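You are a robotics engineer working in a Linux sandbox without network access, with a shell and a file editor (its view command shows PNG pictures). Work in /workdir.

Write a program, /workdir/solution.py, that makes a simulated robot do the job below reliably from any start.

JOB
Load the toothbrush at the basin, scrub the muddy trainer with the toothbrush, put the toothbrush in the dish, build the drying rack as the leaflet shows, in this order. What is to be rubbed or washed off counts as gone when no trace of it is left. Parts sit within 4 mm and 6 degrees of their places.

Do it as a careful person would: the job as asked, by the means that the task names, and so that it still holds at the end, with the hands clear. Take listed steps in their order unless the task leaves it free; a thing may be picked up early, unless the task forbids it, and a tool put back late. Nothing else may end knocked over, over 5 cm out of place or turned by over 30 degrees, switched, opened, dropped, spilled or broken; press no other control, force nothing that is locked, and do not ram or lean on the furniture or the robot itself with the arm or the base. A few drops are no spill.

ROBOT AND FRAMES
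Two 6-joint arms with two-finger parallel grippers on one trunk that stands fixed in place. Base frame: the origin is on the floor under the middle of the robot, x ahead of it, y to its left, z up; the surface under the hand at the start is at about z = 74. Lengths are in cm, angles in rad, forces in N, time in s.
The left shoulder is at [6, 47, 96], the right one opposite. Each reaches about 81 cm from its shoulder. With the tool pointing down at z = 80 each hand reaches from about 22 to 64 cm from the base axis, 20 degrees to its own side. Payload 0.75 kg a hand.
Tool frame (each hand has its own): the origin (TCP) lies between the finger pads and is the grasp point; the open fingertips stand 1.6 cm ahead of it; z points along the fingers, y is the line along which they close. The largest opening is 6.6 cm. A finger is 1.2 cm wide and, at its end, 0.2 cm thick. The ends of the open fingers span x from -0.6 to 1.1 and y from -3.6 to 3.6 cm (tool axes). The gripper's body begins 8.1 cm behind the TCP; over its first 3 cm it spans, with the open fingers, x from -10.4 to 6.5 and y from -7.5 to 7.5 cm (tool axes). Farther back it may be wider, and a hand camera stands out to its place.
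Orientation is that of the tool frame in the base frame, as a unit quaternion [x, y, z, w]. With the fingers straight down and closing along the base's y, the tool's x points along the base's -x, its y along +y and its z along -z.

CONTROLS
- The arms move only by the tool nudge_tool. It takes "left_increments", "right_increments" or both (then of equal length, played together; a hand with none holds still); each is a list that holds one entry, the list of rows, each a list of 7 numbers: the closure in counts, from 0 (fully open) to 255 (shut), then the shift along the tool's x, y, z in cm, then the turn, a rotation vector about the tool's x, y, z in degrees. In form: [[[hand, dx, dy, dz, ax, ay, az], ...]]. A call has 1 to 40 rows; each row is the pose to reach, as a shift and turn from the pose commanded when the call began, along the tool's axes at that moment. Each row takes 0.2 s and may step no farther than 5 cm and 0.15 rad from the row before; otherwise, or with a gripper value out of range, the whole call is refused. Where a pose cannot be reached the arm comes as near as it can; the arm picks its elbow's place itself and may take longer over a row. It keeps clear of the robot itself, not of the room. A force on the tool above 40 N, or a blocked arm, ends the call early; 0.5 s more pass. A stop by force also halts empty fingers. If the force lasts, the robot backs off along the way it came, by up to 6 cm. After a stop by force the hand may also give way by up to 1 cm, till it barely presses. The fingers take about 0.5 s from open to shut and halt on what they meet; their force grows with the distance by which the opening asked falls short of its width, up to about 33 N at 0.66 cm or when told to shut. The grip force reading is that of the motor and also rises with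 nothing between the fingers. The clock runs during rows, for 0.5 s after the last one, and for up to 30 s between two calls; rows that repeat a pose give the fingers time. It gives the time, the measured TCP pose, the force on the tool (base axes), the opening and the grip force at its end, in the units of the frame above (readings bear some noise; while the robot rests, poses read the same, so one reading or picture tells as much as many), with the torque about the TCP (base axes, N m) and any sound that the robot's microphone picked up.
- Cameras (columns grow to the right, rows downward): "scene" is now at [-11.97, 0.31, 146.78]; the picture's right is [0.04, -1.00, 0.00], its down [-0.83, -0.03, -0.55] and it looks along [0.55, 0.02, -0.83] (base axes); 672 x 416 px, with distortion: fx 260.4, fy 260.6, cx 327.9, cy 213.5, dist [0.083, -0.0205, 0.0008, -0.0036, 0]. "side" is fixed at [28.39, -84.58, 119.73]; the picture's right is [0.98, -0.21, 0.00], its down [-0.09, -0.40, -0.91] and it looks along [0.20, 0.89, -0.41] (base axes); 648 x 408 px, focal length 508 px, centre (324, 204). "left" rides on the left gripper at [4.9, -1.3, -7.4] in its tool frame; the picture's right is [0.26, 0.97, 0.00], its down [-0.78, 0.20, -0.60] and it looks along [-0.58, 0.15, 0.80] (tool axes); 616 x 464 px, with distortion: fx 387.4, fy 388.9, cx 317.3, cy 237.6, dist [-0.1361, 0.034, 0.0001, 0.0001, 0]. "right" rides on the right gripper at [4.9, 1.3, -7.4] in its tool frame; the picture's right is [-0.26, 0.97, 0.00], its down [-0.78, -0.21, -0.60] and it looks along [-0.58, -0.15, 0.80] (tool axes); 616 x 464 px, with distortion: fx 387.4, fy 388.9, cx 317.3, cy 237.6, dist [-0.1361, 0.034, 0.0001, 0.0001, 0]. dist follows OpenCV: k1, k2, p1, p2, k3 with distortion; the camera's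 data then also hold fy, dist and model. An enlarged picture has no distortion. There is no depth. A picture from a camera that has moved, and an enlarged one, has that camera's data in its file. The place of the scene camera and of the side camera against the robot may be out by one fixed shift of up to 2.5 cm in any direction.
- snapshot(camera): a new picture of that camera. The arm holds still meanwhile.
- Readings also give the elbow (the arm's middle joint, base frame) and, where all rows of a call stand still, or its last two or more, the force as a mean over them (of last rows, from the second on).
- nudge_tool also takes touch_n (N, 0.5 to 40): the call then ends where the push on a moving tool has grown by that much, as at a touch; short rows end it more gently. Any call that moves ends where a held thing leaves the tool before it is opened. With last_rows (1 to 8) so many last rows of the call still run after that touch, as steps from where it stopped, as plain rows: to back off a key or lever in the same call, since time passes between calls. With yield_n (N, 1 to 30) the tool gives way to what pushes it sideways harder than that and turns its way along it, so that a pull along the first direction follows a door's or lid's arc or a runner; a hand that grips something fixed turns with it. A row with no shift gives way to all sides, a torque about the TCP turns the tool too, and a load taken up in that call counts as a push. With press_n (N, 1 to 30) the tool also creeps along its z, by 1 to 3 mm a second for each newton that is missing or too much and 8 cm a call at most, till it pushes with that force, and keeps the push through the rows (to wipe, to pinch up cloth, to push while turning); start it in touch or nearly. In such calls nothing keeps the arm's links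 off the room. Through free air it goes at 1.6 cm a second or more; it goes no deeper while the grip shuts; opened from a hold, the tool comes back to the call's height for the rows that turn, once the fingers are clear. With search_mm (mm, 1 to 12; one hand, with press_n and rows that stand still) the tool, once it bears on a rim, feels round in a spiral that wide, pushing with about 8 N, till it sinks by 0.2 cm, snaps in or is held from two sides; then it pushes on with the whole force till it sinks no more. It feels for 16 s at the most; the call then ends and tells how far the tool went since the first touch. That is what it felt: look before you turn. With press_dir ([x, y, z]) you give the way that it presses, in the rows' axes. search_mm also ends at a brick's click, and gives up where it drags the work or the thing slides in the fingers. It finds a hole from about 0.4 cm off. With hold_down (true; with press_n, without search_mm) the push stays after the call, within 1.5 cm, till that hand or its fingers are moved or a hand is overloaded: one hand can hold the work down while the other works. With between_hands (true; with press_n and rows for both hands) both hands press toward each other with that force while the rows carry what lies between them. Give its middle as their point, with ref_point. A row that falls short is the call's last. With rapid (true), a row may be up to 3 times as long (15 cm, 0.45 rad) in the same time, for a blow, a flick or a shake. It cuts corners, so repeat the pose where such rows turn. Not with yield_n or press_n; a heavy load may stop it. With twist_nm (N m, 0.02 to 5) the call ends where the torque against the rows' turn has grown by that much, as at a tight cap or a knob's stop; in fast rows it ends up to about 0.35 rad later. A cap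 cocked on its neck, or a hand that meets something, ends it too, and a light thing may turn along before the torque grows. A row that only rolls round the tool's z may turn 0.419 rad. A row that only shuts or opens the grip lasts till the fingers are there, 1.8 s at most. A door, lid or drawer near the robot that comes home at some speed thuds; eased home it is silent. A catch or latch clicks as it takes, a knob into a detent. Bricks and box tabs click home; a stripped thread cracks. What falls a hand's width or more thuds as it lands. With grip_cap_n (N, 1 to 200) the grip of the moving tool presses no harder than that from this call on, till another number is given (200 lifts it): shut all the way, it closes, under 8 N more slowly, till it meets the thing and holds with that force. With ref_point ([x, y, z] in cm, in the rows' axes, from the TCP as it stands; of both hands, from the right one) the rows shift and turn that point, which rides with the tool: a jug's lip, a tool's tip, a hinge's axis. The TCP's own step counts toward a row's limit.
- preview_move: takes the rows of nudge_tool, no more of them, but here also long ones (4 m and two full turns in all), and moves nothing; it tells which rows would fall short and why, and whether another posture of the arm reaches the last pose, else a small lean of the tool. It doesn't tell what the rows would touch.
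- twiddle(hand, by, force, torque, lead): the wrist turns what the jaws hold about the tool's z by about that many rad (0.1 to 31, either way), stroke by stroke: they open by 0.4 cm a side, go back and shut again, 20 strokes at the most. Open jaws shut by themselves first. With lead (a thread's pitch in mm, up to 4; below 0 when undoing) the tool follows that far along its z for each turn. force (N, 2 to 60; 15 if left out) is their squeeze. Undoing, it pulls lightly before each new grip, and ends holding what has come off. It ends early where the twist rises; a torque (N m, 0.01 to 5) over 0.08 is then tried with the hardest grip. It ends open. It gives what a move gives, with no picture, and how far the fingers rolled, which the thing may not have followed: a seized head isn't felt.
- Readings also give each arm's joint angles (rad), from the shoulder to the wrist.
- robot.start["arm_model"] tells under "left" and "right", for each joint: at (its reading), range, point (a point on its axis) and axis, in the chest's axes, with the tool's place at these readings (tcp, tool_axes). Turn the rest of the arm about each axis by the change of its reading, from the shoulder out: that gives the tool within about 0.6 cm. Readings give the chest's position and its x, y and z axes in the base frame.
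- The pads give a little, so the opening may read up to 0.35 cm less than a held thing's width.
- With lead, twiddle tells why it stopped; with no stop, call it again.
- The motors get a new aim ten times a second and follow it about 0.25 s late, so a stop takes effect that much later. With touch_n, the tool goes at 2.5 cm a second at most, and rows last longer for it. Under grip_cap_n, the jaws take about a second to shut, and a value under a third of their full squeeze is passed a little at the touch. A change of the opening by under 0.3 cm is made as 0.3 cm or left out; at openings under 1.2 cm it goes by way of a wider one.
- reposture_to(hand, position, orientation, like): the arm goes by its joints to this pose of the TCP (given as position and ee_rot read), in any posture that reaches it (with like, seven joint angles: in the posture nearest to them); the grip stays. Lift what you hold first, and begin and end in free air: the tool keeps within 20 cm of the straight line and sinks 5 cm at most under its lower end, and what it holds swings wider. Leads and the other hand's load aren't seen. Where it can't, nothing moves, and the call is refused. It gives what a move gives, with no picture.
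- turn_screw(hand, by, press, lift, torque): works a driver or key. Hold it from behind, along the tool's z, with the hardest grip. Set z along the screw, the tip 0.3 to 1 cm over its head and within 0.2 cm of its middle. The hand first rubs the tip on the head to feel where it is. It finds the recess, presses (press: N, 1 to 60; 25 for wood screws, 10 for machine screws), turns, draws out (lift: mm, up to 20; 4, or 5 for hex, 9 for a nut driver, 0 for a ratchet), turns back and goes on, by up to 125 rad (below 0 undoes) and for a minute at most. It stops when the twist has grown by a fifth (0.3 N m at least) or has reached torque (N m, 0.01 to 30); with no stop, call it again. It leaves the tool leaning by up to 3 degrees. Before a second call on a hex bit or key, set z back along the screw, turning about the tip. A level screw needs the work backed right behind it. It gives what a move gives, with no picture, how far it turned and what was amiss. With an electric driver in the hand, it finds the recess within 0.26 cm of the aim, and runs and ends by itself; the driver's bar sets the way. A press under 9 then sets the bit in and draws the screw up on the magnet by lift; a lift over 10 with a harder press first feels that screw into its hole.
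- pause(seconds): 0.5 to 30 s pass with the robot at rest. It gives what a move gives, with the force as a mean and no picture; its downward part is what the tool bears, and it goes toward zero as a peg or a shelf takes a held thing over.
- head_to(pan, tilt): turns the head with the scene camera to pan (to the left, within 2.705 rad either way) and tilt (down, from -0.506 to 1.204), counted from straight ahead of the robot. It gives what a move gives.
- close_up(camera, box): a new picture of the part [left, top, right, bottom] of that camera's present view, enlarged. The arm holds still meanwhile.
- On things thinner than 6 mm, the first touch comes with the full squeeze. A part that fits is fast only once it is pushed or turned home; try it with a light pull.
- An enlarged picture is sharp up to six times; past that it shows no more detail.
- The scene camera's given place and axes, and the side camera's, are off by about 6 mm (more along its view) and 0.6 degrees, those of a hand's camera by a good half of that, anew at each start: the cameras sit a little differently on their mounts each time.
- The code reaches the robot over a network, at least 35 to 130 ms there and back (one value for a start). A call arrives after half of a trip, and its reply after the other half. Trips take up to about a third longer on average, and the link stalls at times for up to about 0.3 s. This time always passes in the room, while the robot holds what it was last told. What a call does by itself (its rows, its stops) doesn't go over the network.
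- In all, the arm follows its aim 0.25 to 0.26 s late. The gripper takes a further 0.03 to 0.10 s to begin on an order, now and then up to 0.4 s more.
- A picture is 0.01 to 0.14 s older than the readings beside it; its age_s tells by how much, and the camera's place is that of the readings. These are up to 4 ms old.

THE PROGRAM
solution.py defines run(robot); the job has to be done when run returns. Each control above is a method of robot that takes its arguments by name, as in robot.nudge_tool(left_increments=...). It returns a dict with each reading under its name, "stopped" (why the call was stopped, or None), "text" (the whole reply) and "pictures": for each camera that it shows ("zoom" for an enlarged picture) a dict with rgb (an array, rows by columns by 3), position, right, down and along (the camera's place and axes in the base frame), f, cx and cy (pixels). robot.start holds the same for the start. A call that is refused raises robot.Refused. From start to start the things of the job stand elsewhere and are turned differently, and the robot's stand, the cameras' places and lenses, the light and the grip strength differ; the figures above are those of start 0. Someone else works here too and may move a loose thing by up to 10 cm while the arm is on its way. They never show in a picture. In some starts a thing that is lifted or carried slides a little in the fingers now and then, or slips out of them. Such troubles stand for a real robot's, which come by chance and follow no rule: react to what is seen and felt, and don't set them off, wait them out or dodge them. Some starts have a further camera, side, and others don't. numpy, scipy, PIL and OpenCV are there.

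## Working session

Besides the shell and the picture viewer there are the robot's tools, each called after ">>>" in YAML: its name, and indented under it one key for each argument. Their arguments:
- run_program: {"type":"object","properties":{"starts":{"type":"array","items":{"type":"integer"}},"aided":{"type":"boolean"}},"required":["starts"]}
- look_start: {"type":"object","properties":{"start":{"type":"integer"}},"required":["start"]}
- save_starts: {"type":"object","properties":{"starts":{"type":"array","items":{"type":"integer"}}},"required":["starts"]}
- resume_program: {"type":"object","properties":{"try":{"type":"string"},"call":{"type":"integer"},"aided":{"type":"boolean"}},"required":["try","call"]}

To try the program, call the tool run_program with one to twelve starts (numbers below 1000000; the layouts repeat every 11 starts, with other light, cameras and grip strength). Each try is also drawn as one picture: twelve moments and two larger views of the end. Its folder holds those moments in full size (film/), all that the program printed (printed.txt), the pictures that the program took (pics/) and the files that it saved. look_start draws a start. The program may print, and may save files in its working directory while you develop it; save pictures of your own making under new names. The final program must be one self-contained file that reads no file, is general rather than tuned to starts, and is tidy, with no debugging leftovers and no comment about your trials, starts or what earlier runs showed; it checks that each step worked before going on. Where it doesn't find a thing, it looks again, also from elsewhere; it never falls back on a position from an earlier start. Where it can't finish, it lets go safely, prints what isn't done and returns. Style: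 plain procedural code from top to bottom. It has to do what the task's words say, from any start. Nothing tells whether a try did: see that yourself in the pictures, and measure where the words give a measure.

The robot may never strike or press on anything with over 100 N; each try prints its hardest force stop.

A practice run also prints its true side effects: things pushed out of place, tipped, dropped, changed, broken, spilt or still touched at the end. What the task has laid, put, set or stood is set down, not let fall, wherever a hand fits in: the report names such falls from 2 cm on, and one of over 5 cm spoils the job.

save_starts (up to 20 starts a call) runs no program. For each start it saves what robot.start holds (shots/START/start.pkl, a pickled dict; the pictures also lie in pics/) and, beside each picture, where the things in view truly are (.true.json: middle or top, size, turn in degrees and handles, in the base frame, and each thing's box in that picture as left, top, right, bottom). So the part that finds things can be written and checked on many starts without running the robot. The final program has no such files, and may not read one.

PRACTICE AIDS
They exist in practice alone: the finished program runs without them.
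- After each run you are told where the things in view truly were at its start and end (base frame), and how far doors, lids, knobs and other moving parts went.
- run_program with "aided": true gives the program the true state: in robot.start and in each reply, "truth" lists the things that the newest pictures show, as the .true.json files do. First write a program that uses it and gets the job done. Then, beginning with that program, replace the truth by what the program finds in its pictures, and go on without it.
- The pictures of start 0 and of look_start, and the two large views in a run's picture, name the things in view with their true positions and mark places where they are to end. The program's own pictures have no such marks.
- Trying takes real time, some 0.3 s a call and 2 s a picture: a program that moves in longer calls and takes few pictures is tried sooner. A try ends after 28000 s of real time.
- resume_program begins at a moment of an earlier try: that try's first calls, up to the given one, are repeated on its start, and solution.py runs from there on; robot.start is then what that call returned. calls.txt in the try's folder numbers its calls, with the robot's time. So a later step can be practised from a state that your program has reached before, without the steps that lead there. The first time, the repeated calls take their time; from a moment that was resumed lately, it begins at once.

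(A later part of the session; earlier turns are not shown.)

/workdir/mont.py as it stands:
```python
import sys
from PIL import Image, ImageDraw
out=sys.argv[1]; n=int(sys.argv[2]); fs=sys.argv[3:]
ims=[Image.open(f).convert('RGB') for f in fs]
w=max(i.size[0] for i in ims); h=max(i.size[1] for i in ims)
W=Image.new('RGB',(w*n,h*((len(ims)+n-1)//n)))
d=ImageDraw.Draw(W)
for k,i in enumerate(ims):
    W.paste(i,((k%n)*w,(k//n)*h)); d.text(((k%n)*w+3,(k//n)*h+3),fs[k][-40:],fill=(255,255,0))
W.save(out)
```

```bash
cd /workdir; ls runs; cat runs/003*/printed.txt | cut -c1-400; ls runs/003*/pics/*.png
```

```text
002_start0
003_start0
time: 2.5
left_position: [25.22, 60.15, 107.56]
left_ee_rot: [-0.001, 1.0, -0.004, -0.007]
left_force: [6.1, 3.0, 2.6]
left_ft_torque: [0.21, -0.15, 0.03]
left_gripper_width: 6.61
left_grip_force: 0.0
left_joint angles: [-0.597, -0.405, 0.0, 1.922, -0.002, 1.642, -0.597]
left_elbow: [0.79, 43.41, 125.91]
right_position: [35.27, -0.2, 100.65]
right_ee_rot: [-0.001, 1.0, 0.0, 0.0]
right_force: [-9.3, -14.7, -4.4]
right_ft_torque: [0.17, -0.14, 0.0]
right_gripper_width: 6.61
right_grip_force: 0.0
right_joint angles: [1.012, 0.894, 0.0, 0.321, 0.002, 1.929, 1.009]
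right_elbow: [20.41, -24.0, 110.2]
right joints allow a turn about the tool's z of: [1.92, -4.014]
chest position: [-0.02, -0.0, 96.0]
chest axes: [[1.0, 0.0, 0.0], [0.0, 1.0, 0.0], [0.0, 0.0, 1.0]]
head pan, tilt: [0.035, 0.988] dict_keys([]) 0.40897250175476074
{'stopped': None, 'text': 'right hand would fall short: row 1 (row 1: the arm is stretched; short by 59.9 cm and 0.0 rad; no clear posture reaches the last pose from here)', 'right hand would fall short': 'row 1 (row 1: the arm is stretched; short by 59.9 cm and 0.0 rad; no clear posture reaches the last pose from here)', 'truth': [{'name': 'toothbrush', 'centre': [51.9, 53.9, 76.0], 'size': [18.3
Traceback (most recent call last):
  File "solution.py", line 22, in run
    r = rec(robot.reposture_to(hand='right', position=[66, -18, 103], orientation=list(ori(0, 20).as_quat())))
            ~~~~~~~~~~~~~~~~~~^^^^^^^^^^^^^^^^^^^^^^^^^^^^^^^^^^^^^^^^^^^^^^^^^^^^^^^^^^^^^^^^^^^^^^^^^^^^^^^
Refused: it found no way there; nothing moved
runs/003_start0/pics/000_left.png
runs/003_start0/pics/000_right.png
runs/003_start0/pics/000_scene.png
runs/003_start0/pics/000_side.png
```

```bash
mkdir -p /workdir/dev; cd /workdir/dev; cat > kin.py <<'EOF'
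import numpy as np
from scipy.spatial.transform import Rotation as Rot
SIDE = {'left': -1.0, 'right': 1.0}
R0 = np.array([[0, 0, 1.], [0, 1, 0], [-1, 0, 0]])
def rx(a): c, s = np.cos(a), np.sin(a); return np.array([[1, 0, 0], [0, c, -s], [0, s, c]])
def ry(a): c, s = np.cos(a), np.sin(a); return np.array([[c, 0, s], [0, 1, 0], [-s, 0, c]])
def rz(a): c, s = np.cos(a), np.sin(a); return np.array([[c, -s, 0], [s, c, 0], [0, 0, 1]])
UP = np.array([5.955, 0, 30.0]); FORE = 30.0; HAND = 19.99
def fk(h, q):
    s = SIDE[h]; S = np.array([6, -47 * s, 96.])
    A = rz(s * q[0]); e = S + A @ ry(q[1]) @ UP
    B = A @ ry(q[1] + q[3] - np.pi / 2); w = e + B[:, 0] * FORE
    C = B @ rx(s * q[4]) @ ry(q[5]) @ rx(s * q[6])
    return w + C[:, 0] * HAND, C @ R0
def ik(h, p, R):
    s = SIDE[h]; S = np.array([6, -47 * s, 96.])
    w = np.asarray(p) - R[:, 2] * HAND - S
    psi = np.arctan2(w[1], w[0]); r = np.hypot(w[0], w[1]); d = np.hypot(r, w[2]); L = np.linalg.norm(UP)
    if d > L + FORE: return None, d
    a = np.arccos((L * L + d * d - FORE ** 2) / (2 * L * d)); b = np.arccos((L * L + FORE ** 2 - d * d) / (2 * L * FORE))
    off = np.arctan2(UP[0], UP[2])
    q1 = np.pi / 2 - np.arctan2(w[2], r) - a - off; q3 = np.pi - b + off
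    M = (rz(psi) @ ry(q1 + q3 - np.pi / 2)).T @ R @ R0.T
    q5 = np.arccos(np.clip(M[0, 0], -1, 1)); q4 = np.arctan2(M[1, 0], -M[2, 0]); q6 = np.arctan2(M[0, 1], M[0, 2])
    return np.array([s * psi, q1, 0, q3, s * q4, q5, s * q6]), d
def ori(yaw, pitch, roll=0):
    return rz(np.radians(yaw)) @ ry(-np.radians(pitch)) @ np.diag([-1., 1, -1]) @ rz(np.radians(roll))
EOF
python3 -c "
from kin import *
import pickle
for k in range(4):
  s=pickle.load(open(f'../shots/{k}/start.pkl','rb'))
  for h in ['left','right']:
    m=s['arm_model'][h]
    p,R=fk(h,m['at']); print(np.round(p-m['tcp']-[0,0,96],3), np.round(np.abs(R-np.array(m['tool_axes']).T).max(),4), np.round(ik(h,p,R)[0]-m['at'],4), s['chest position'], np.round(p-s[h+'_position'],3))
"
cd ..; cat dev/kin.py > solution.py; cat >> solution.py <<'EOF'
import pickle
LOG = []
def rec(r, tag=''):
    d = {k: v for k, v in r.items() if k != 'pictures'}
    d['pics'] = {c: {a: b for a, b in p.items() if a != 'rgb'} for c, p in r.get('pictures', {}).items()}
    LOG.append(d)
    return r
def pose(r, h):
    return np.array(r[h + '_position']), Rot.from_quat(r[h + '_ee_rot']).as_matrix()
def run(robot):
    np.set_printoptions(precision=2, suppress=True)
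    r = rec(robot.start)
    def visit(h, L):
      for p, o in L:
        q, d = ik(h, p, o)
        try:
            r = rec(robot.reposture_to(hand=h, position=p, orientation=list(Rot.from_matrix(o).as_quat())))
        except robot.Refused as e:
            print('refused', p, d, e); continue
        x, R = pose(r, h)
        print(len(LOG) - 1, p, round(d, 1), x - p, Rot.from_matrix(R @ o.T).as_rotvec(degrees=True), r[h + '_force'], np.degrees(r[h + '_joint angles'] - q))
        rec(robot.snapshot(camera=h))
    visit('left', [([25, 60, 108], ori(0, 0))])
    visit('right', [([55, -18, 100], ori(15, 15)), ([66, -12, 96], ori(15, 35)), ([36, 0, 90], ori(0, 0)), ([34, 0, 88], ori(45, 0)), ([33, -4, 86], ori(90, 10)), ([28, -4, 86], ori(0, -20)), ([55, -8, 86], ori(30, 25)), ([58, -10, 86], ori(80, 30)),
                 ([40, -14, 90], ori(0, -20)), ([36, -29, 95], ori(0, -30)), ([42, -30, 95], ori(90, -20)), ([30, -50, 105], ori(0, 0))])
    visit('left', [([34, 39, 100], ori(0, -30)), ([36, 42, 95], ori(-90, 0)), ([42, 36, 92], ori(0, -20)), ([48, 53, 88], ori(0, -20)), ([52, 56, 86], ori(-80, 20)), ([60, 42, 92], ori(0, 15)), ([30, 14, 98], ori(0, -20)), ([32, 18, 95], ori(-60, -10)), ([34, 60, 92], ori(0, -25))])
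    pickle.dump(LOG, open('log.pkl', 'wb'))
EOF
```

```text
[-0.002 -0.    -0.015] 0.0008 [-0. -0.  0.  0. -0.  0. -0.] [-0.02, -0.0, 96.0] [-0.012 -0.    -0.015]
[-0.007  0.005 -0.013] 0.0009 [ 0.  0.  0. -0.  0.  0.  0.] [-0.02, -0.0, 96.0] [-0.007  0.015 -0.013]
[-0.015  0.005 -0.014] 0.0009 [ 0.  0.  0. -0.  0.  0. -0.] [-0.01, 0.02, 96.0] [-0.015  0.045 -0.004]
[-0.004  0.003 -0.015] 0.0009 [ 0.  0.  0.  0. -0. -0.  0.] [-0.01, 0.02, 96.0] [-0.014 -0.007 -0.025]
[-0.006  0.    -0.016] 0.0008 [ 0. -0.  0.  0. -0.  0.  0.] [-0.01, 0.0, 95.98] [-0.016  0.01  -0.026]
[-0.006 -0.002 -0.019] 0.0009 [ 0. -0.  0.  0.  0.  0.  0.] [-0.01, 0.0, 95.98] [ 0.014 -0.002 -0.019]
[-0.009 -0.001 -0.018] 0.0008 [ 0. -0.  0.  0. -0. -0. -0.] [-0.01, -0.0, 96.01] [-0.009  0.009 -0.008]
[-0.01   0.002 -0.012] 0.0008 [ 0. -0.  0.  0.  0. -0. -0.] [-0.01, -0.0, 96.01] [-0.01   0.002 -0.002]
```

>>> run_program:
  starts: [0]

```text
start 0: the program crashed; ended at 5 s after 5 calls; force stops 0; side effects: none; picture: runs/004_start0/film.png
truly, at the start (base frame, cm): toothbrush middle [51.9, 53.9, 76.0], turned 5.0 degrees; basin middle [67.3, 40.6, 77.0], turned -162.0 degrees; muddy trainer middle [35.5, 33.7, 79.3], turned 3.0 degrees; dish top [34.3, 61.7, 74.4], turned -88.0 degrees; rack tray middle [33.9, 10.9, 75.4], turned -89.0 degrees; side frame middle [63.0, 18.8, 74.6], turned 88.0 degrees; cross rail middle [37.3, -8.7, 74.9], turned -2.0 degrees; side frame middle [61.8, -2.9, 74.6], turned 92.0 degrees; cross rail middle [38.0, -15.4, 74.9], turned 0.0 degrees; washed trainer middle [35.0, 45.5, 79.3], turned 0.0 degrees; left washed insole middle [35.8, -23.7, 75.8], turned 1.0 degrees; right washed insole middle [36.0, -35.5, 75.8], turned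 1.0 degrees; insole ball middle [44.9, -23.7, 75.8], turned to -0.0 degrees (shut -50.0, open 65.0); insole toe middle [50.2, -24.0, 75.8], turned to 0.0 degrees (shut -50.0, open 65.0); brush rest middle [50.0, 53.7, 75.1], turned -85.0 degrees; insole rest middle [42.4, -29.5, 74.8], turned -89.0 degrees
truly, at the end (base frame, cm): toothbrush middle [51.9, 53.9, 76.0], turned 5.0 degrees; basin middle [67.3, 40.6, 77.0], turned -162.0 degrees; muddy trainer middle [35.5, 33.7, 79.3], turned 3.0 degrees; dish top [34.3, 61.7, 74.4], turned -88.0 degrees; rack tray middle [33.9, 10.9, 75.4], turned -89.0 degrees; side frame middle [63.0, 18.8, 74.6], turned 88.0 degrees; cross rail middle [37.3, -8.7, 74.9], turned -2.0 degrees; side frame middle [61.8, -2.9, 74.6], turned 92.0 degrees; cross rail middle [38.0, -15.4, 74.9], turned 0.0 degrees; washed trainer middle [35.0, 45.5, 79.3], turned 0.0 degrees; left washed insole middle [35.8, -23.7, 75.8], turned 1.0 degrees; right washed insole middle [36.0, -35.5, 75.8], turned 1.0 degrees; rack leaflet middle [84.9, -10.7, 87.3], turned -94.0 degrees; insole toe middle [50.2, -24.0, 75.8], turned to 0.0 degrees (shut -50.0, open 65.0); insole ball middle [44.9, -23.7, 75.8], turned to -0.0 degrees (shut -50.0, open 65.0); insole toe middle [50.4, -34.8, 75.8], turned to 0.0 degrees (shut -50.0, open 65.0)
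truly, parts that move: insole ball turns from -50 (shut) to 65 (open) degrees: -0 at the start, -0 to -0 on the way, -0 at the end; insole toe turns from -50 (shut) to 65 (open) degrees: 0 at the start, 0 to 0 on the way, 0 at the end; insole toe turns from -50 (shut) to 65 (open) degrees: 0 at the start, 0 to 0 on the way, 0 at the end; insole toe turns from -50 (shut) to 65 (open) degrees: 0 at the start, 0 to 0 on the way, 0 at the end
1 [25, 60, 108] 39.4 [ 0.29  0.16 -0.46] [-0.46  0.8   0.  ] [7.0, 3.3, 2.6] [ 0.29  1.17  0.   -0.06 -0.17 -0.17  0.17]
3 [55, -18, 100] 57.0 [-0.08  0.24 -2.85] [-1.58  2.64 -0.43] [22.0, 14.7, 4.3] [ 0.22  2.97  0.   -0.24 -0.08  0.39  0.59]
Traceback (most recent call last):
  File "solution.py", line 51, in run
    visit('right', [([55, -18, 100], ori(15, 15)), ([66, -12, 96], ori(15, 35)), ([36, 0, 90], ori(0, 0)), ([34, 0, 88], ori(45, 0)), ([33, -4, 86], ori(90, 10)), ([28, -4, 86], ori(0, -20)), ([55, -8, 86], ori(30, 25)), ([58, -10, 86], ori(80, 30)),
    ~~~~~^^^^^^^^^^^^^^^^^^^^^^^^^^^^^^^^^^^^^^^^^^^^^^^^^^^^^^^^^^^^^^^^^^^^^^^^^^^^^^^^^^^^^^^^^^^^^^^^^^^^^^^^^^^^^^^^^^^^^^^^^^^^^^^^^^^^^^^^^^^^^^^^^^^^^^^^^^^^^^^^^^^^^^^^^^^^^^^^^^^^^^^^^^^^^^^^^^^^^^^^^^^^^^^^^^^^^^^^^^^^^^^^^^^^^^^^^^^^^^^^^
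  File "solution.py", line 48, in visit
    print(len(LOG) - 1, p, round(d, 1), x - p, Rot.from_matrix(R @ o.T).as_rotvec(degrees=True), r[h + '_force'], np.degrees(r[h + '_joint angles'] - q))
                                                                                                                             ~~~~~~~~~~~~~~~~~~~~~~~^~~
TypeError: unsupported operand type(s) for -: 'list' and 'NoneType'
```

```bash
cd /workdir; ls runs; cat runs/004*/printed.txt | cut -c1-300; ls runs/004*/pics/*.png | xargs -n1 basename | tr '\n' ' '
```

```text
002_start0
003_start0
004_start0
1 [25, 60, 108] 39.4 [ 0.29  0.16 -0.46] [-0.46  0.8   0.  ] [7.0, 3.3, 2.6] [ 0.29  1.17  0.   -0.06 -0.17 -0.17  0.17]
3 [55, -18, 100] 57.0 [-0.08  0.24 -2.85] [-1.58  2.64 -0.43] [22.0, 14.7, 4.3] [ 0.22  2.97  0.   -0.24 -0.08  0.39  0.59]
Traceback (most recent call last):
  File "solution.py", line 51, in run
    visit('right', [([55, -18, 100], ori(15, 15)), ([66, -12, 96], ori(15, 35)), ([36, 0, 90], ori(0, 0)), ([34, 0, 88], ori(45, 0)), ([33, -4, 86], ori(90, 10)), ([28, -4, 86], ori(0, -20)), ([55, -8, 86], ori(30, 25)), ([58, -10, 86], ori(80, 30)),
    ~~~~~^^^^^^^^^^^^^^^^^^^^^^^^^^^^^^^^^^^^^^^^^^^^^^^^^^^^^^^^^^^^^^^^^^^^^^^^^^^^^^^^^^^^^^^^^^^^^^^^^^^^^^^^^^^^^^^^^^^^^^^^^^^^^^^^^^^^^^^^^^^^^^^^^^^^^^^^^^^^^^^^^^^^^^^^^^^^^^^^^^^^^^^^^^^^^^^^^^^^^^^^^^^^^^^^^^^^^^^^^^^^^^^^^^^^^^^^^^^^^^^^^
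  File "solution.py", line 48, in visit
    print(len(LOG) - 1, p, round(d, 1), x - p, Rot.from_matrix(R @ o.T).as_rotvec(degrees=True), r[h + '_force'], np.degrees(r[h + '_joint angles'] - q))
                                                                                                                             ~~~~~~~~~~~~~~~~~~~~~~~^~~
TypeError: unsupported operand type(s) for -: 'list' and 'NoneType'
000_left.png 000_right.png 000_scene.png 000_side.png 002_left.png 004_right.png 
```

```bash
cd /workdir; sed -i 's/        q, d = ik(h, p, o)/        q, d = ik(h, p, o)\n        if q is None: print("far", p, d); continue/; s/\[66, -12, 96\], ori(15, 35)/[64, -14, 96], ori(15, 38)/' solution.py
```

```text
(no output)
```

>>> run_program:
  starts: [0]
  aided: true

```text
start 0: the program ran to its end; ended at 40 s after 44 calls; force stops 0; side effects: none; picture: runs/005_start0/film.png
truly, at the start (base frame, cm): toothbrush middle [51.9, 53.9, 76.0], turned 5.0 degrees; basin middle [67.3, 40.6, 77.0], turned -162.0 degrees; muddy trainer middle [35.5, 33.7, 79.3], turned 3.0 degrees; dish top [34.3, 61.7, 74.4], turned -88.0 degrees; rack tray middle [33.9, 10.9, 75.4], turned -89.0 degrees; side frame middle [63.0, 18.8, 74.6], turned 88.0 degrees; cross rail middle [37.3, -8.7, 74.9], turned -2.0 degrees; side frame middle [61.8, -2.9, 74.6], turned 92.0 degrees; cross rail middle [38.0, -15.4, 74.9], turned 0.0 degrees; washed trainer middle [35.0, 45.5, 79.3], turned 0.0 degrees; left washed insole middle [35.8, -23.7, 75.8], turned 1.0 degrees; right washed insole middle [36.0, -35.5, 75.8], turned 1.0 degrees; insole ball middle [44.9, -23.7, 75.8], turned to -0.0 degrees (shut -50.0, open 65.0); insole toe middle [50.2,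 -24.0, 75.8], turned to 0.0 degrees (shut -50.0, open 65.0); brush rest middle [50.0, 53.7, 75.1], turned -85.0 degrees; insole rest middle [42.4, -29.5, 74.8], turned -89.0 degrees
truly, at the end (base frame, cm): toothbrush middle [51.9, 53.9, 76.0], turned 5.0 degrees; basin middle [67.3, 40.6, 77.0], turned -162.0 degrees; muddy trainer middle [35.5, 33.7, 79.3], turned 3.0 degrees; dish top [34.3, 61.7, 74.4], turned -88.0 degrees; rack tray middle [33.9, 10.9, 75.4], turned -89.0 degrees; side frame middle [63.0, 18.8, 74.6], turned 88.0 degrees; cross rail middle [37.3, -8.7, 74.9], turned -2.0 degrees; side frame middle [61.8, -2.9, 74.6], turned 92.0 degrees; cross rail middle [38.0, -15.4, 74.9], turned 0.0 degrees; washed trainer middle [35.0, 45.5, 79.3], turned 0.0 degrees; left washed insole middle [35.8, -23.7, 75.8], turned 1.0 degrees; right washed insole middle [36.0, -35.5, 75.8], turned 1.0 degrees; dish middle [34.3, 61.7, 74.8], turned -88.0 degrees; brush rest middle [50.0, 53.7, 75.1], turned -85.0 degrees; insole ball middle [45.1, -35.2, 75.8], turned to -0.0 degrees (shut -50.0, open 65.0); insole toe middle [50.4, -34.8, 75.8], turned to 0.0 degrees (shut -50.0, open 65.0)
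truly, parts that move: insole ball turns from -50 (shut) to 65 (open) degrees: -0 at the start, -0 to -0 on the way, -0 at the end; insole toe turns from -50 (shut) to 65 (open) degrees: 0 at the start, 0 to 0 on the way, 0 at the end; insole toe turns from -50 (shut) to 65 (open) degrees: 0 at the start, 0 to 0 on the way, 0 at the end; insole toe turns from -50 (shut) to 65 (open) degrees: 0 at the start, 0 to 0 on the way, 0 at the end; insole ball turns from -50 (shut) to 65 (open) degrees: -0 at the start, -0 to -0 on the way, -0 at the end; insole ball turns from -50 (shut) to 65 (open) degrees: -0 at the start, -0 to -0 on the way, -0 at the end
 14.7, 4.3] [ 0.22  2.97  0.   -0.24 -0.08  0.39  0.59]
5 [64, -14, 96] 57.1 [-0.3  -0.36 -1.11] [-0.74  1.69 -0.1 ] [-18.3, -12.1, -1.4] [-0.17  0.38  0.    0.68  0.59  0.69 -0.45]
7 [36, 0, 90] 57.5 [ 0.06 -0.32 -0.83] [-0.92  0.34  0.11] [-12.0, -20.6, -2.9] [-0.15  0.52  0.    0.55 -0.17 -0.07 -0.27]
9 [34, 0, 88] 56.0 [-0.13 -0.53 -2.72] [-2.68  1.37 -0.69] [13.2, 20.4, -0.9] [-0.14  2.88  0.    0.03 -0.11  0.21  0.57]
11 [33, -4, 86] 48.8 [-0.34 -0.37 -2.33] [-2.38  1.62  0.06] [9.5, 15.2, -3.6] [ 0.14  2.86  0.   -0.31 -0.14  0.36  0.06]
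13 [28, -4, 86] 52.5 [-0.06 -0.4  -0.63] [-0.68  0.04  0.12] [-8.5, -13.6, 0.5] [-0.06  0.16  0.    0.96 -0.32 -0.45 -0.24]
15 [55, -8, 86] 54.9 [-0.67 -0.25 -1.02] [-0.77  1.41 -0.42] [-14.4, -13.0, 1.1] [0.27 0.24 0.   1.19 0.02 0.22 0.59]
17 [58, -10, 86] 57.6 [-0.42 -0.14 -1.05] [-0.99  0.81 -0.22] [-20.8, -11.2, 1.0] [ 0.21  0.33  0.    1.05 -0.57 -0.41  0.37]
19 [40, -14, 90] 54.0 [-0.01 -0.19 -2.34] [-1.17  1.9  -0.03] [16.2, 13.5, -2.5] [-0.27  2.83  0.   -0.08  0.18 -0.48 -0.41]
21 [36, -29, 95] 46.8 [ 0.16  0.13 -1.45] [-0.83  1.58 -0.01] [12.8, 6.8, -2.2] [ 0.18  2.5   0.   -0.37 -0.04 -0.3   0.09]
23 [42, -30, 95] 46.7 [-0.11 -0.1  -1.62] [-1.03  2.02 -0.69] [14.1, 8.8, 0.2] [-0.22  2.22  0.    0.14  0.39 -0.09  0.2 ]
25 [30, -50, 105] 37.8 [ 0.4  -0.04 -0.51] [-0.23  1.15  0.69] [10.5, -1.1, 3.2] [ 0.31  1.52  0.   -0.35 -0.4  -0.12 -0.38]
27 [34, 39, 100] 44.3 [-0.14  0.27 -0.33] [ 0.22  0.38 -0.06] [-9.3, 3.1, -3.0] [-0.2   0.12  0.    0.7  -0.32 -0.33 -0.31]
29 [36, 42, 95] 35.9 [-0.15 -0.08 -0.77] [0.08 1.54 0.16] [8.9, -2.3, 0.1] [0.16 1.36 0.   0.11 0.11 0.1  0.27]
31 [42, 36, 92] 46.6 [-0.22  0.28 -0.43] [ 0.23  0.39 -0.04] [-11.9, 3.2, -1.2] [-0.19  0.13  0.    0.92 -0.19 -0.46 -0.37]
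33 [48, 53, 88] 50.4 [-0.43 -0.31 -0.4 ] [-0.25  0.87 -0.07] [-11.9, -0.9, 0.4] [0.3  0.09 0.   0.84 0.21 0.02 0.2 ]
35 [52, 56, 86] 48.3 [-0.3  -0.16 -1.15] [-0.18  1.79 -0.27] [8.5, 3.4, 0.1] [ 0.27  1.54  0.   -0.19 -0.47  0.41  0.24]
37 [60, 42, 92] 51.4 [-0.57  0.21 -2.66] [-0.01  3.29  0.11] [0.5, 0.7, -4.6] [-0.35  2.46  0.    0.58  0.42  0.27 -0.44]
39 [30, 14, 98] 49.7 [ 0.27  0.06 -1.63] [ 1.62  1.2  -0.05] [9.6, -9.3, -1.0] [-0.24  2.29  0.   -0.15 -0.29 -0.1  -0.3 ]
41 [32, 18, 95] 46.3 [-0.02  0.16 -1.38] [1.56 1.4  0.36] [9.0, -9.3, 0.2] [-0.1   2.05  0.    0.09  0.01  0.03  0.2 ]
43 [34, 60, 92] 41.2 [ 0.04 -0.22 -0.98] [-0.52  1.35 -0.24] [9.9, 2.9, -1.8] [ 0.32  1.82  0.   -0.08  0.1  -0.14  0.04]
```

```bash
cd /workdir; cat runs/005*/printed.txt | cut -c1-300; ls runs/005*/pics/*.png | xargs -n1 basename | tr '\n' ' '; cd runs/005*/pics; python3 /workdir/mont.py /workdir/m.png 3 $(ls *_right.png | tail -n +2);  python3 /workdir/mont.py /workdir/m2.png 3 $(ls *_left.png | tail -n +3)
```

```text
1 [25, 60, 108] 39.4 [ 0.29  0.16 -0.46] [-0.46  0.8   0.  ] [7.0, 3.3, 2.6] [ 0.29  1.17  0.   -0.06 -0.17 -0.17  0.17]
3 [55, -18, 100] 57.0 [-0.08  0.24 -2.85] [-1.58  2.64 -0.43] [22.0, 14.7, 4.3] [ 0.22  2.97  0.   -0.24 -0.08  0.39  0.59]
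5 [64, -14, 96] 57.1 [-0.3  -0.36 -1.11] [-0.74  1.69 -0.1 ] [-18.3, -12.1, -1.4] [-0.17  0.38  0.    0.68  0.59  0.69 -0.45]
7 [36, 0, 90] 57.5 [ 0.06 -0.32 -0.83] [-0.92  0.34  0.11] [-12.0, -20.6, -2.9] [-0.15  0.52  0.    0.55 -0.17 -0.07 -0.27]
9 [34, 0, 88] 56.0 [-0.13 -0.53 -2.72] [-2.68  1.37 -0.69] [13.2, 20.4, -0.9] [-0.14  2.88  0.    0.03 -0.11  0.21  0.57]
11 [33, -4, 86] 48.8 [-0.34 -0.37 -2.33] [-2.38  1.62  0.06] [9.5, 15.2, -3.6] [ 0.14  2.86  0.   -0.31 -0.14  0.36  0.06]
13 [28, -4, 86] 52.5 [-0.06 -0.4  -0.63] [-0.68  0.04  0.12] [-8.5, -13.6, 0.5] [-0.06  0.16  0.    0.96 -0.32 -0.45 -0.24]
15 [55, -8, 86] 54.9 [-0.67 -0.25 -1.02] [-0.77  1.41 -0.42] [-14.4, -13.0, 1.1] [0.27 0.24 0.   1.19 0.02 0.22 0.59]
17 [58, -10, 86] 57.6 [-0.42 -0.14 -1.05] [-0.99  0.81 -0.22] [-20.8, -11.2, 1.0] [ 0.21  0.33  0.    1.05 -0.57 -0.41  0.37]
19 [40, -14, 90] 54.0 [-0.01 -0.19 -2.34] [-1.17  1.9  -0.03] [16.2, 13.5, -2.5] [-0.27  2.83  0.   -0.08  0.18 -0.48 -0.41]
21 [36, -29, 95] 46.8 [ 0.16  0.13 -1.45] [-0.83  1.58 -0.01] [12.8, 6.8, -2.2] [ 0.18  2.5   0.   -0.37 -0.04 -0.3   0.09]
23 [42, -30, 95] 46.7 [-0.11 -0.1  -1.62] [-1.03  2.02 -0.69] [14.1, 8.8, 0.2] [-0.22  2.22  0.    0.14  0.39 -0.09  0.2 ]
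25 [30, -50, 105] 37.8 [ 0.4  -0.04 -0.51] [-0.23  1.15  0.69] [10.5, -1.1, 3.2] [ 0.31  1.52  0.   -0.35 -0.4  -0.12 -0.38]
27 [34, 39, 100] 44.3 [-0.14  0.27 -0.33] [ 0.22  0.38 -0.06] [-9.3, 3.1, -3.0] [-0.2   0.12  0.    0.7  -0.32 -0.33 -0.31]
29 [36, 42, 95] 35.9 [-0.15 -0.08 -0.77] [0.08 1.54 0.16] [8.9, -2.3, 0.1] [0.16 1.36 0.   0.11 0.11 0.1  0.27]
31 [42, 36, 92] 46.6 [-0.22  0.28 -0.43] [ 0.23  0.39 -0.04] [-11.9, 3.2, -1.2] [-0.19  0.13  0.    0.92 -0.19 -0.46 -0.37]
33 [48, 53, 88] 50.4 [-0.43 -0.31 -0.4 ] [-0.25  0.87 -0.07] [-11.9, -0.9, 0.4] [0.3  0.09 0.   0.84 0.21 0.02 0.2 ]
35 [52, 56, 86] 48.3 [-0.3  -0.16 -1.15] [-0.18  1.79 -0.27] [8.5, 3.4, 0.1] [ 0.27  1.54  0.   -0.19 -0.47  0.41  0.24]
37 [60, 42, 92] 51.4 [-0.57  0.21 -2.66] [-0.01  3.29  0.11] [0.5, 0.7, -4.6] [-0.35  2.46  0.    0.58  0.42  0.27 -0.44]
39 [30, 14, 98] 49.7 [ 0.27  0.06 -1.63] [ 1.62  1.2  -0.05] [9.6, -9.3, -1.0] [-0.24  2.29  0.   -0.15 -0.29 -0.1  -0.3 ]
41 [32, 18, 95] 46.3 [-0.02  0.16 -1.38] [1.56 1.4  0.36] [9.0, -9.3, 0.2] [-0.1   2.05  0.    0.09  0.01  0.03  0.2 ]
43 [34, 60, 92] 41.2 [ 0.04 -0.22 -0.98] [-0.52  1.35 -0.24] [9.9, 2.9, -1.8] [ 0.32  1.82  0.   -0.08  0.1  -0.14  0.04]
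000_left.png 000_right.png 000_scene.png 000_side.png 002_left.png 004_right.png 006_right.png 009_right.png 011_right.png 013_right.png 016_right.png 018_right.png 020_right.png 023_right.png 025_right.png 027_right.png 030_right.png 032_left.png 034_left.png 037_left.png 039_left.png 041_left.png 044_left.png 046_left.png 048_left.png 051_left.png 
```

View /workdir/m.png

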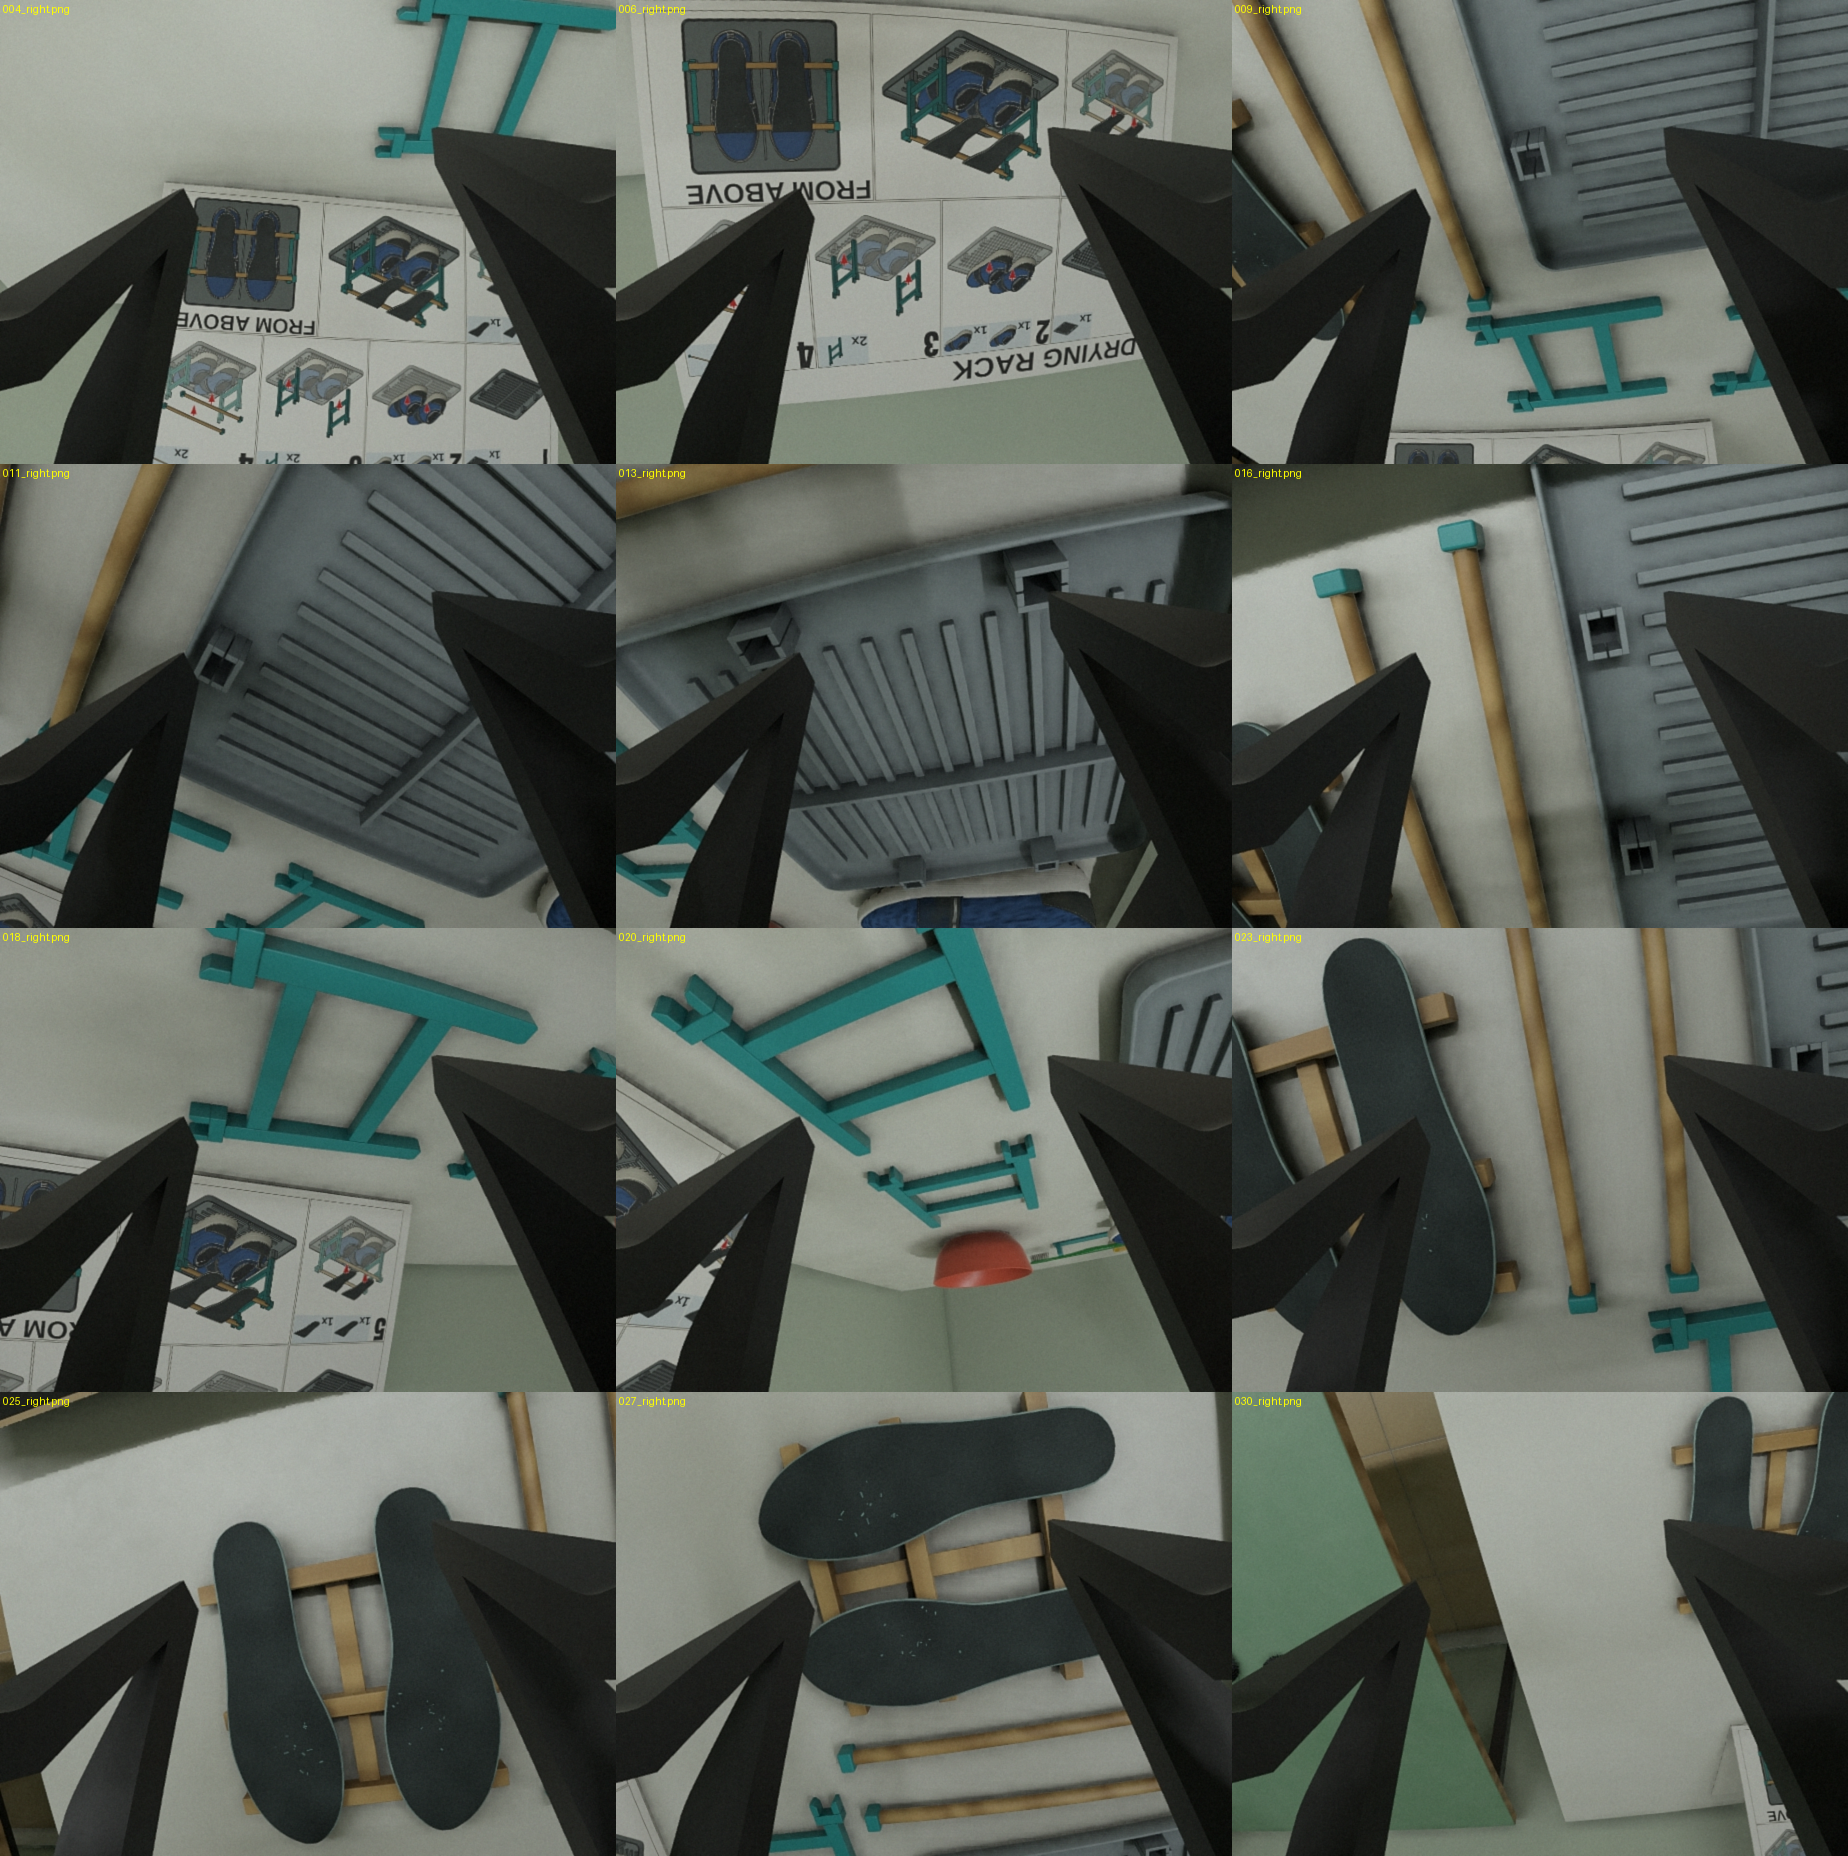

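View /workdir/m2.png

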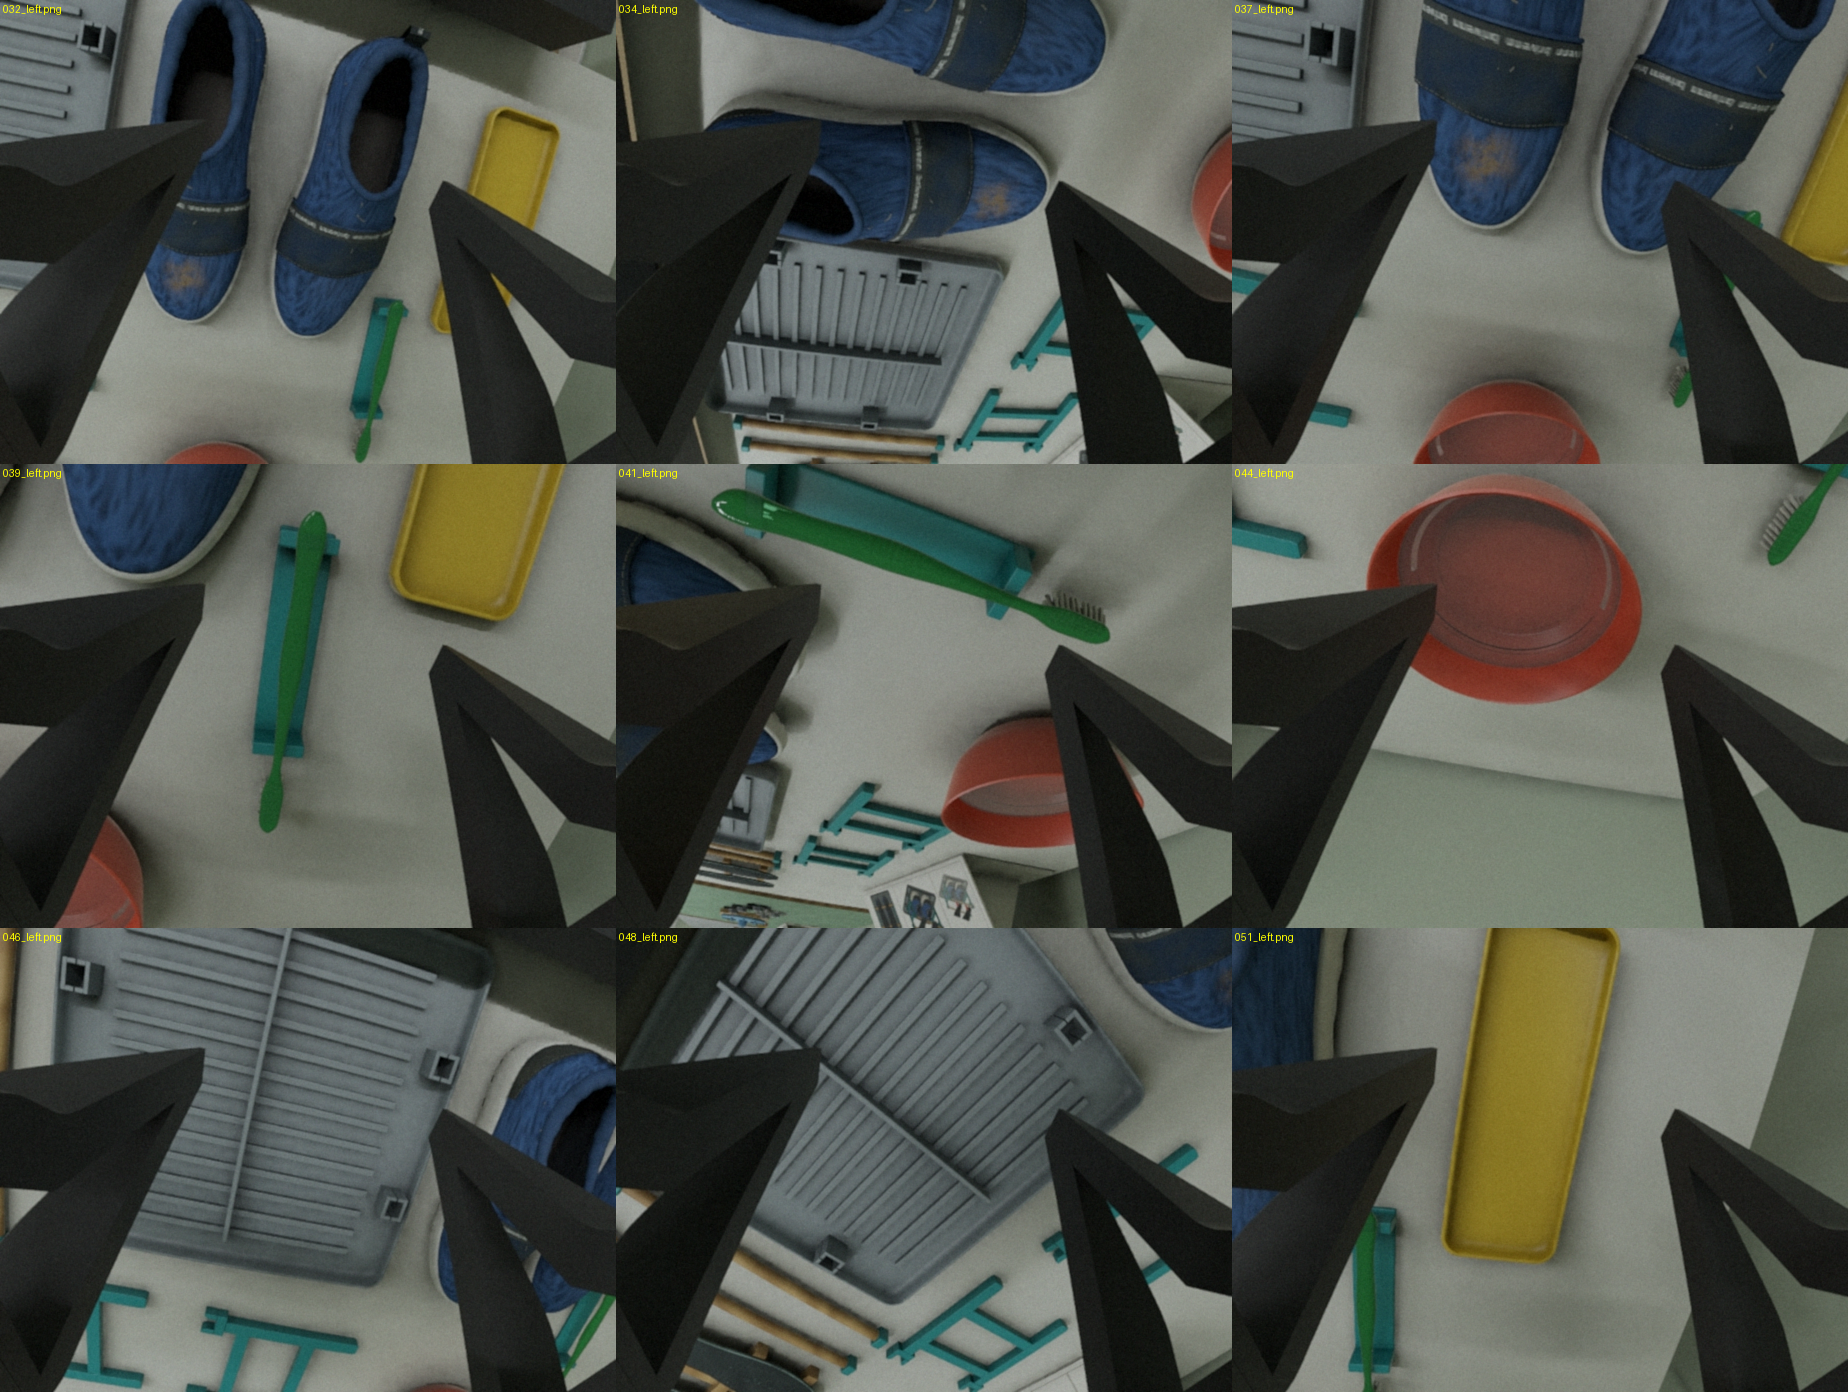

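```bash
cd /workdir/dev; cat > cam.py <<'EOF'
import numpy as np, cv2, json
def load(path):
    d = json.load(open(path[:-4] + '.json'))
    return mkcam(dict(d, rgb=cv2.imread(path)[:, :, ::-1].copy()))
def mkcam(d):
    R = np.array([d['right'], d['down'], d['along']], float).T
    u, _, vt = np.linalg.svd(R)
    T = np.eye(4); T[:3, :3] = u @ vt; T[:3, 3] = d['position']
    return dict(T=T, f=np.array([d['f'], d.get('fy', d['f'])]), c=np.array([d['cx'], d['cy']]), dist=np.array(d.get('dist', np.zeros(5)), float), rgb=d['rgb'])
def proj(cam, P, T=None):
    T = cam['T'] if T is None else T
    X = (np.asarray(P, float) - T[:3, 3]) @ T[:3, :3]
    x = X[..., :2] / np.maximum(X[..., 2:], 1e-3)
    k1, k2, p1, p2, k3 = cam['dist']; r2 = (x ** 2).sum(-1, keepdims=True); r2c = np.minimum(r2, 2.5)
    a, b = x[..., :1], x[..., 1:]
    x = x * (1 + k1 * r2c + k2 * r2c ** 2) + np.concatenate([2 * p1 * a * b + p2 * (r2 + 2 * a * a), p1 * (r2 + 2 * b * b) + 2 * p2 * a * b], -1)
    return x * cam['f'] + cam['c']
def ray(cam, uv):
    K = np.array([[cam['f'][0], 0, cam['c'][0]], [0, cam['f'][1], cam['c'][1]], [0, 0, 1]])
    x = cv2.undistortPoints(np.asarray(uv, float).reshape(-1, 1, 2), K, cam['dist']).reshape(-1, 2)
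    return np.c_[x, np.ones(len(x))] @ cam['T'][:3, :3].T
def onplane(cam, uv, z):
    d = ray(cam, uv); o = cam['T'][:3, 3]
    return o + d * ((z - o[2]) / d[:, 2])[:, None]
def ortho(cam, centre, yaw, z, hx, hy, ppc, grid=1):
    xs = np.arange(hx, -hx, -1 / ppc); ys = np.arange(hy, -hy, -1 / ppc)
    X, Y = np.meshgrid(xs, ys, indexing='ij'); c, s = np.cos(np.radians(yaw)), np.sin(np.radians(yaw))
    P = np.stack([centre[0] + c * X - s * Y, centre[1] + s * X + c * Y, np.full_like(X, z)], -1)
    uv = proj(cam, P).astype(np.float32)
    im = cv2.remap(cam['rgb'], uv[..., 0], uv[..., 1], cv2.INTER_CUBIC)
    im = np.clip(im.astype(float) * 1.4, 0, 255).astype(np.uint8)
    if grid:
        for x in range(-int(hx), int(hx) + 1, grid):
            r = int(round((hx - x) * ppc)); cv2.line(im, (0, r), (8, r), (255, 0, 0)); cv2.putText(im, str(x), (10, r + 4), 0, .35, (255, 0, 0))
            for y in range(-int(hy), int(hy) + 1, grid):
                cc = int(round((hy - y) * ppc))
                if 0 <= r < im.shape[0] and 0 <= cc < im.shape[1]: im[r, cc] = (255, 0, 0)
        for y in range(-int(hy), int(hy) + 1, grid):
            cc = int(round((hy - y) * ppc)); cv2.line(im, (cc, 0), (cc, 8), (255, 0, 0)); cv2.putText(im, str(y), (cc - 6, 20), 0, .35, (255, 0, 0))
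    return im
def show(im, name='/workdir/m.png'):
    cv2.imwrite(name, im[:, :, ::-1])
EOF
cd ..; cat dev/kin.py > solution.py; cat >> solution.py <<'EOF'
import pickle
def run(robot):
    def go(h, p, o):
        return robot.reposture_to(hand=h, position=p, orientation=list(Rot.from_matrix(o).as_quat()))
    go('left', [25, 60, 108], ori(0, 0))
    go('right', [55, -18, 100], ori(15, 15))
    go('right', [64, -14, 96], ori(15, 38))
    robot.close_up(camera='right', box=[45, 10, 255, 185])
    robot.close_up(camera='right', box=[250, 15, 470, 190])
    go('right', [28, -4, 86], ori(0, -20))
    robot.snapshot(camera='right')
    robot.close_up(camera='right', box=[320, 130, 430, 210])
    go('right', [55, -8, 86], ori(30, 25))
    robot.snapshot(camera='right')
    robot.close_up(camera='right', box=[185, 0, 305, 85])
    robot.close_up(camera='right', box=[450, 50, 560, 130])
    go('right', [58, -10, 86], ori(80, 30))
    robot.close_up(camera='right', box=[20, 35, 150, 130])
    go('right', [30, -50, 105], ori(0, 0))
    for b in ([245, 174, 357, 243], [245, 186, 357, 255], [260, 120, 372, 189], [330, 150, 442, 219], [330, 190, 442, 259], [375, 165, 487, 234], [150, 175, 262, 251], [155, 115, 267, 195]):
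        robot.close_up(camera='scene', box=b)
EOF
```

```text
(no output)
```

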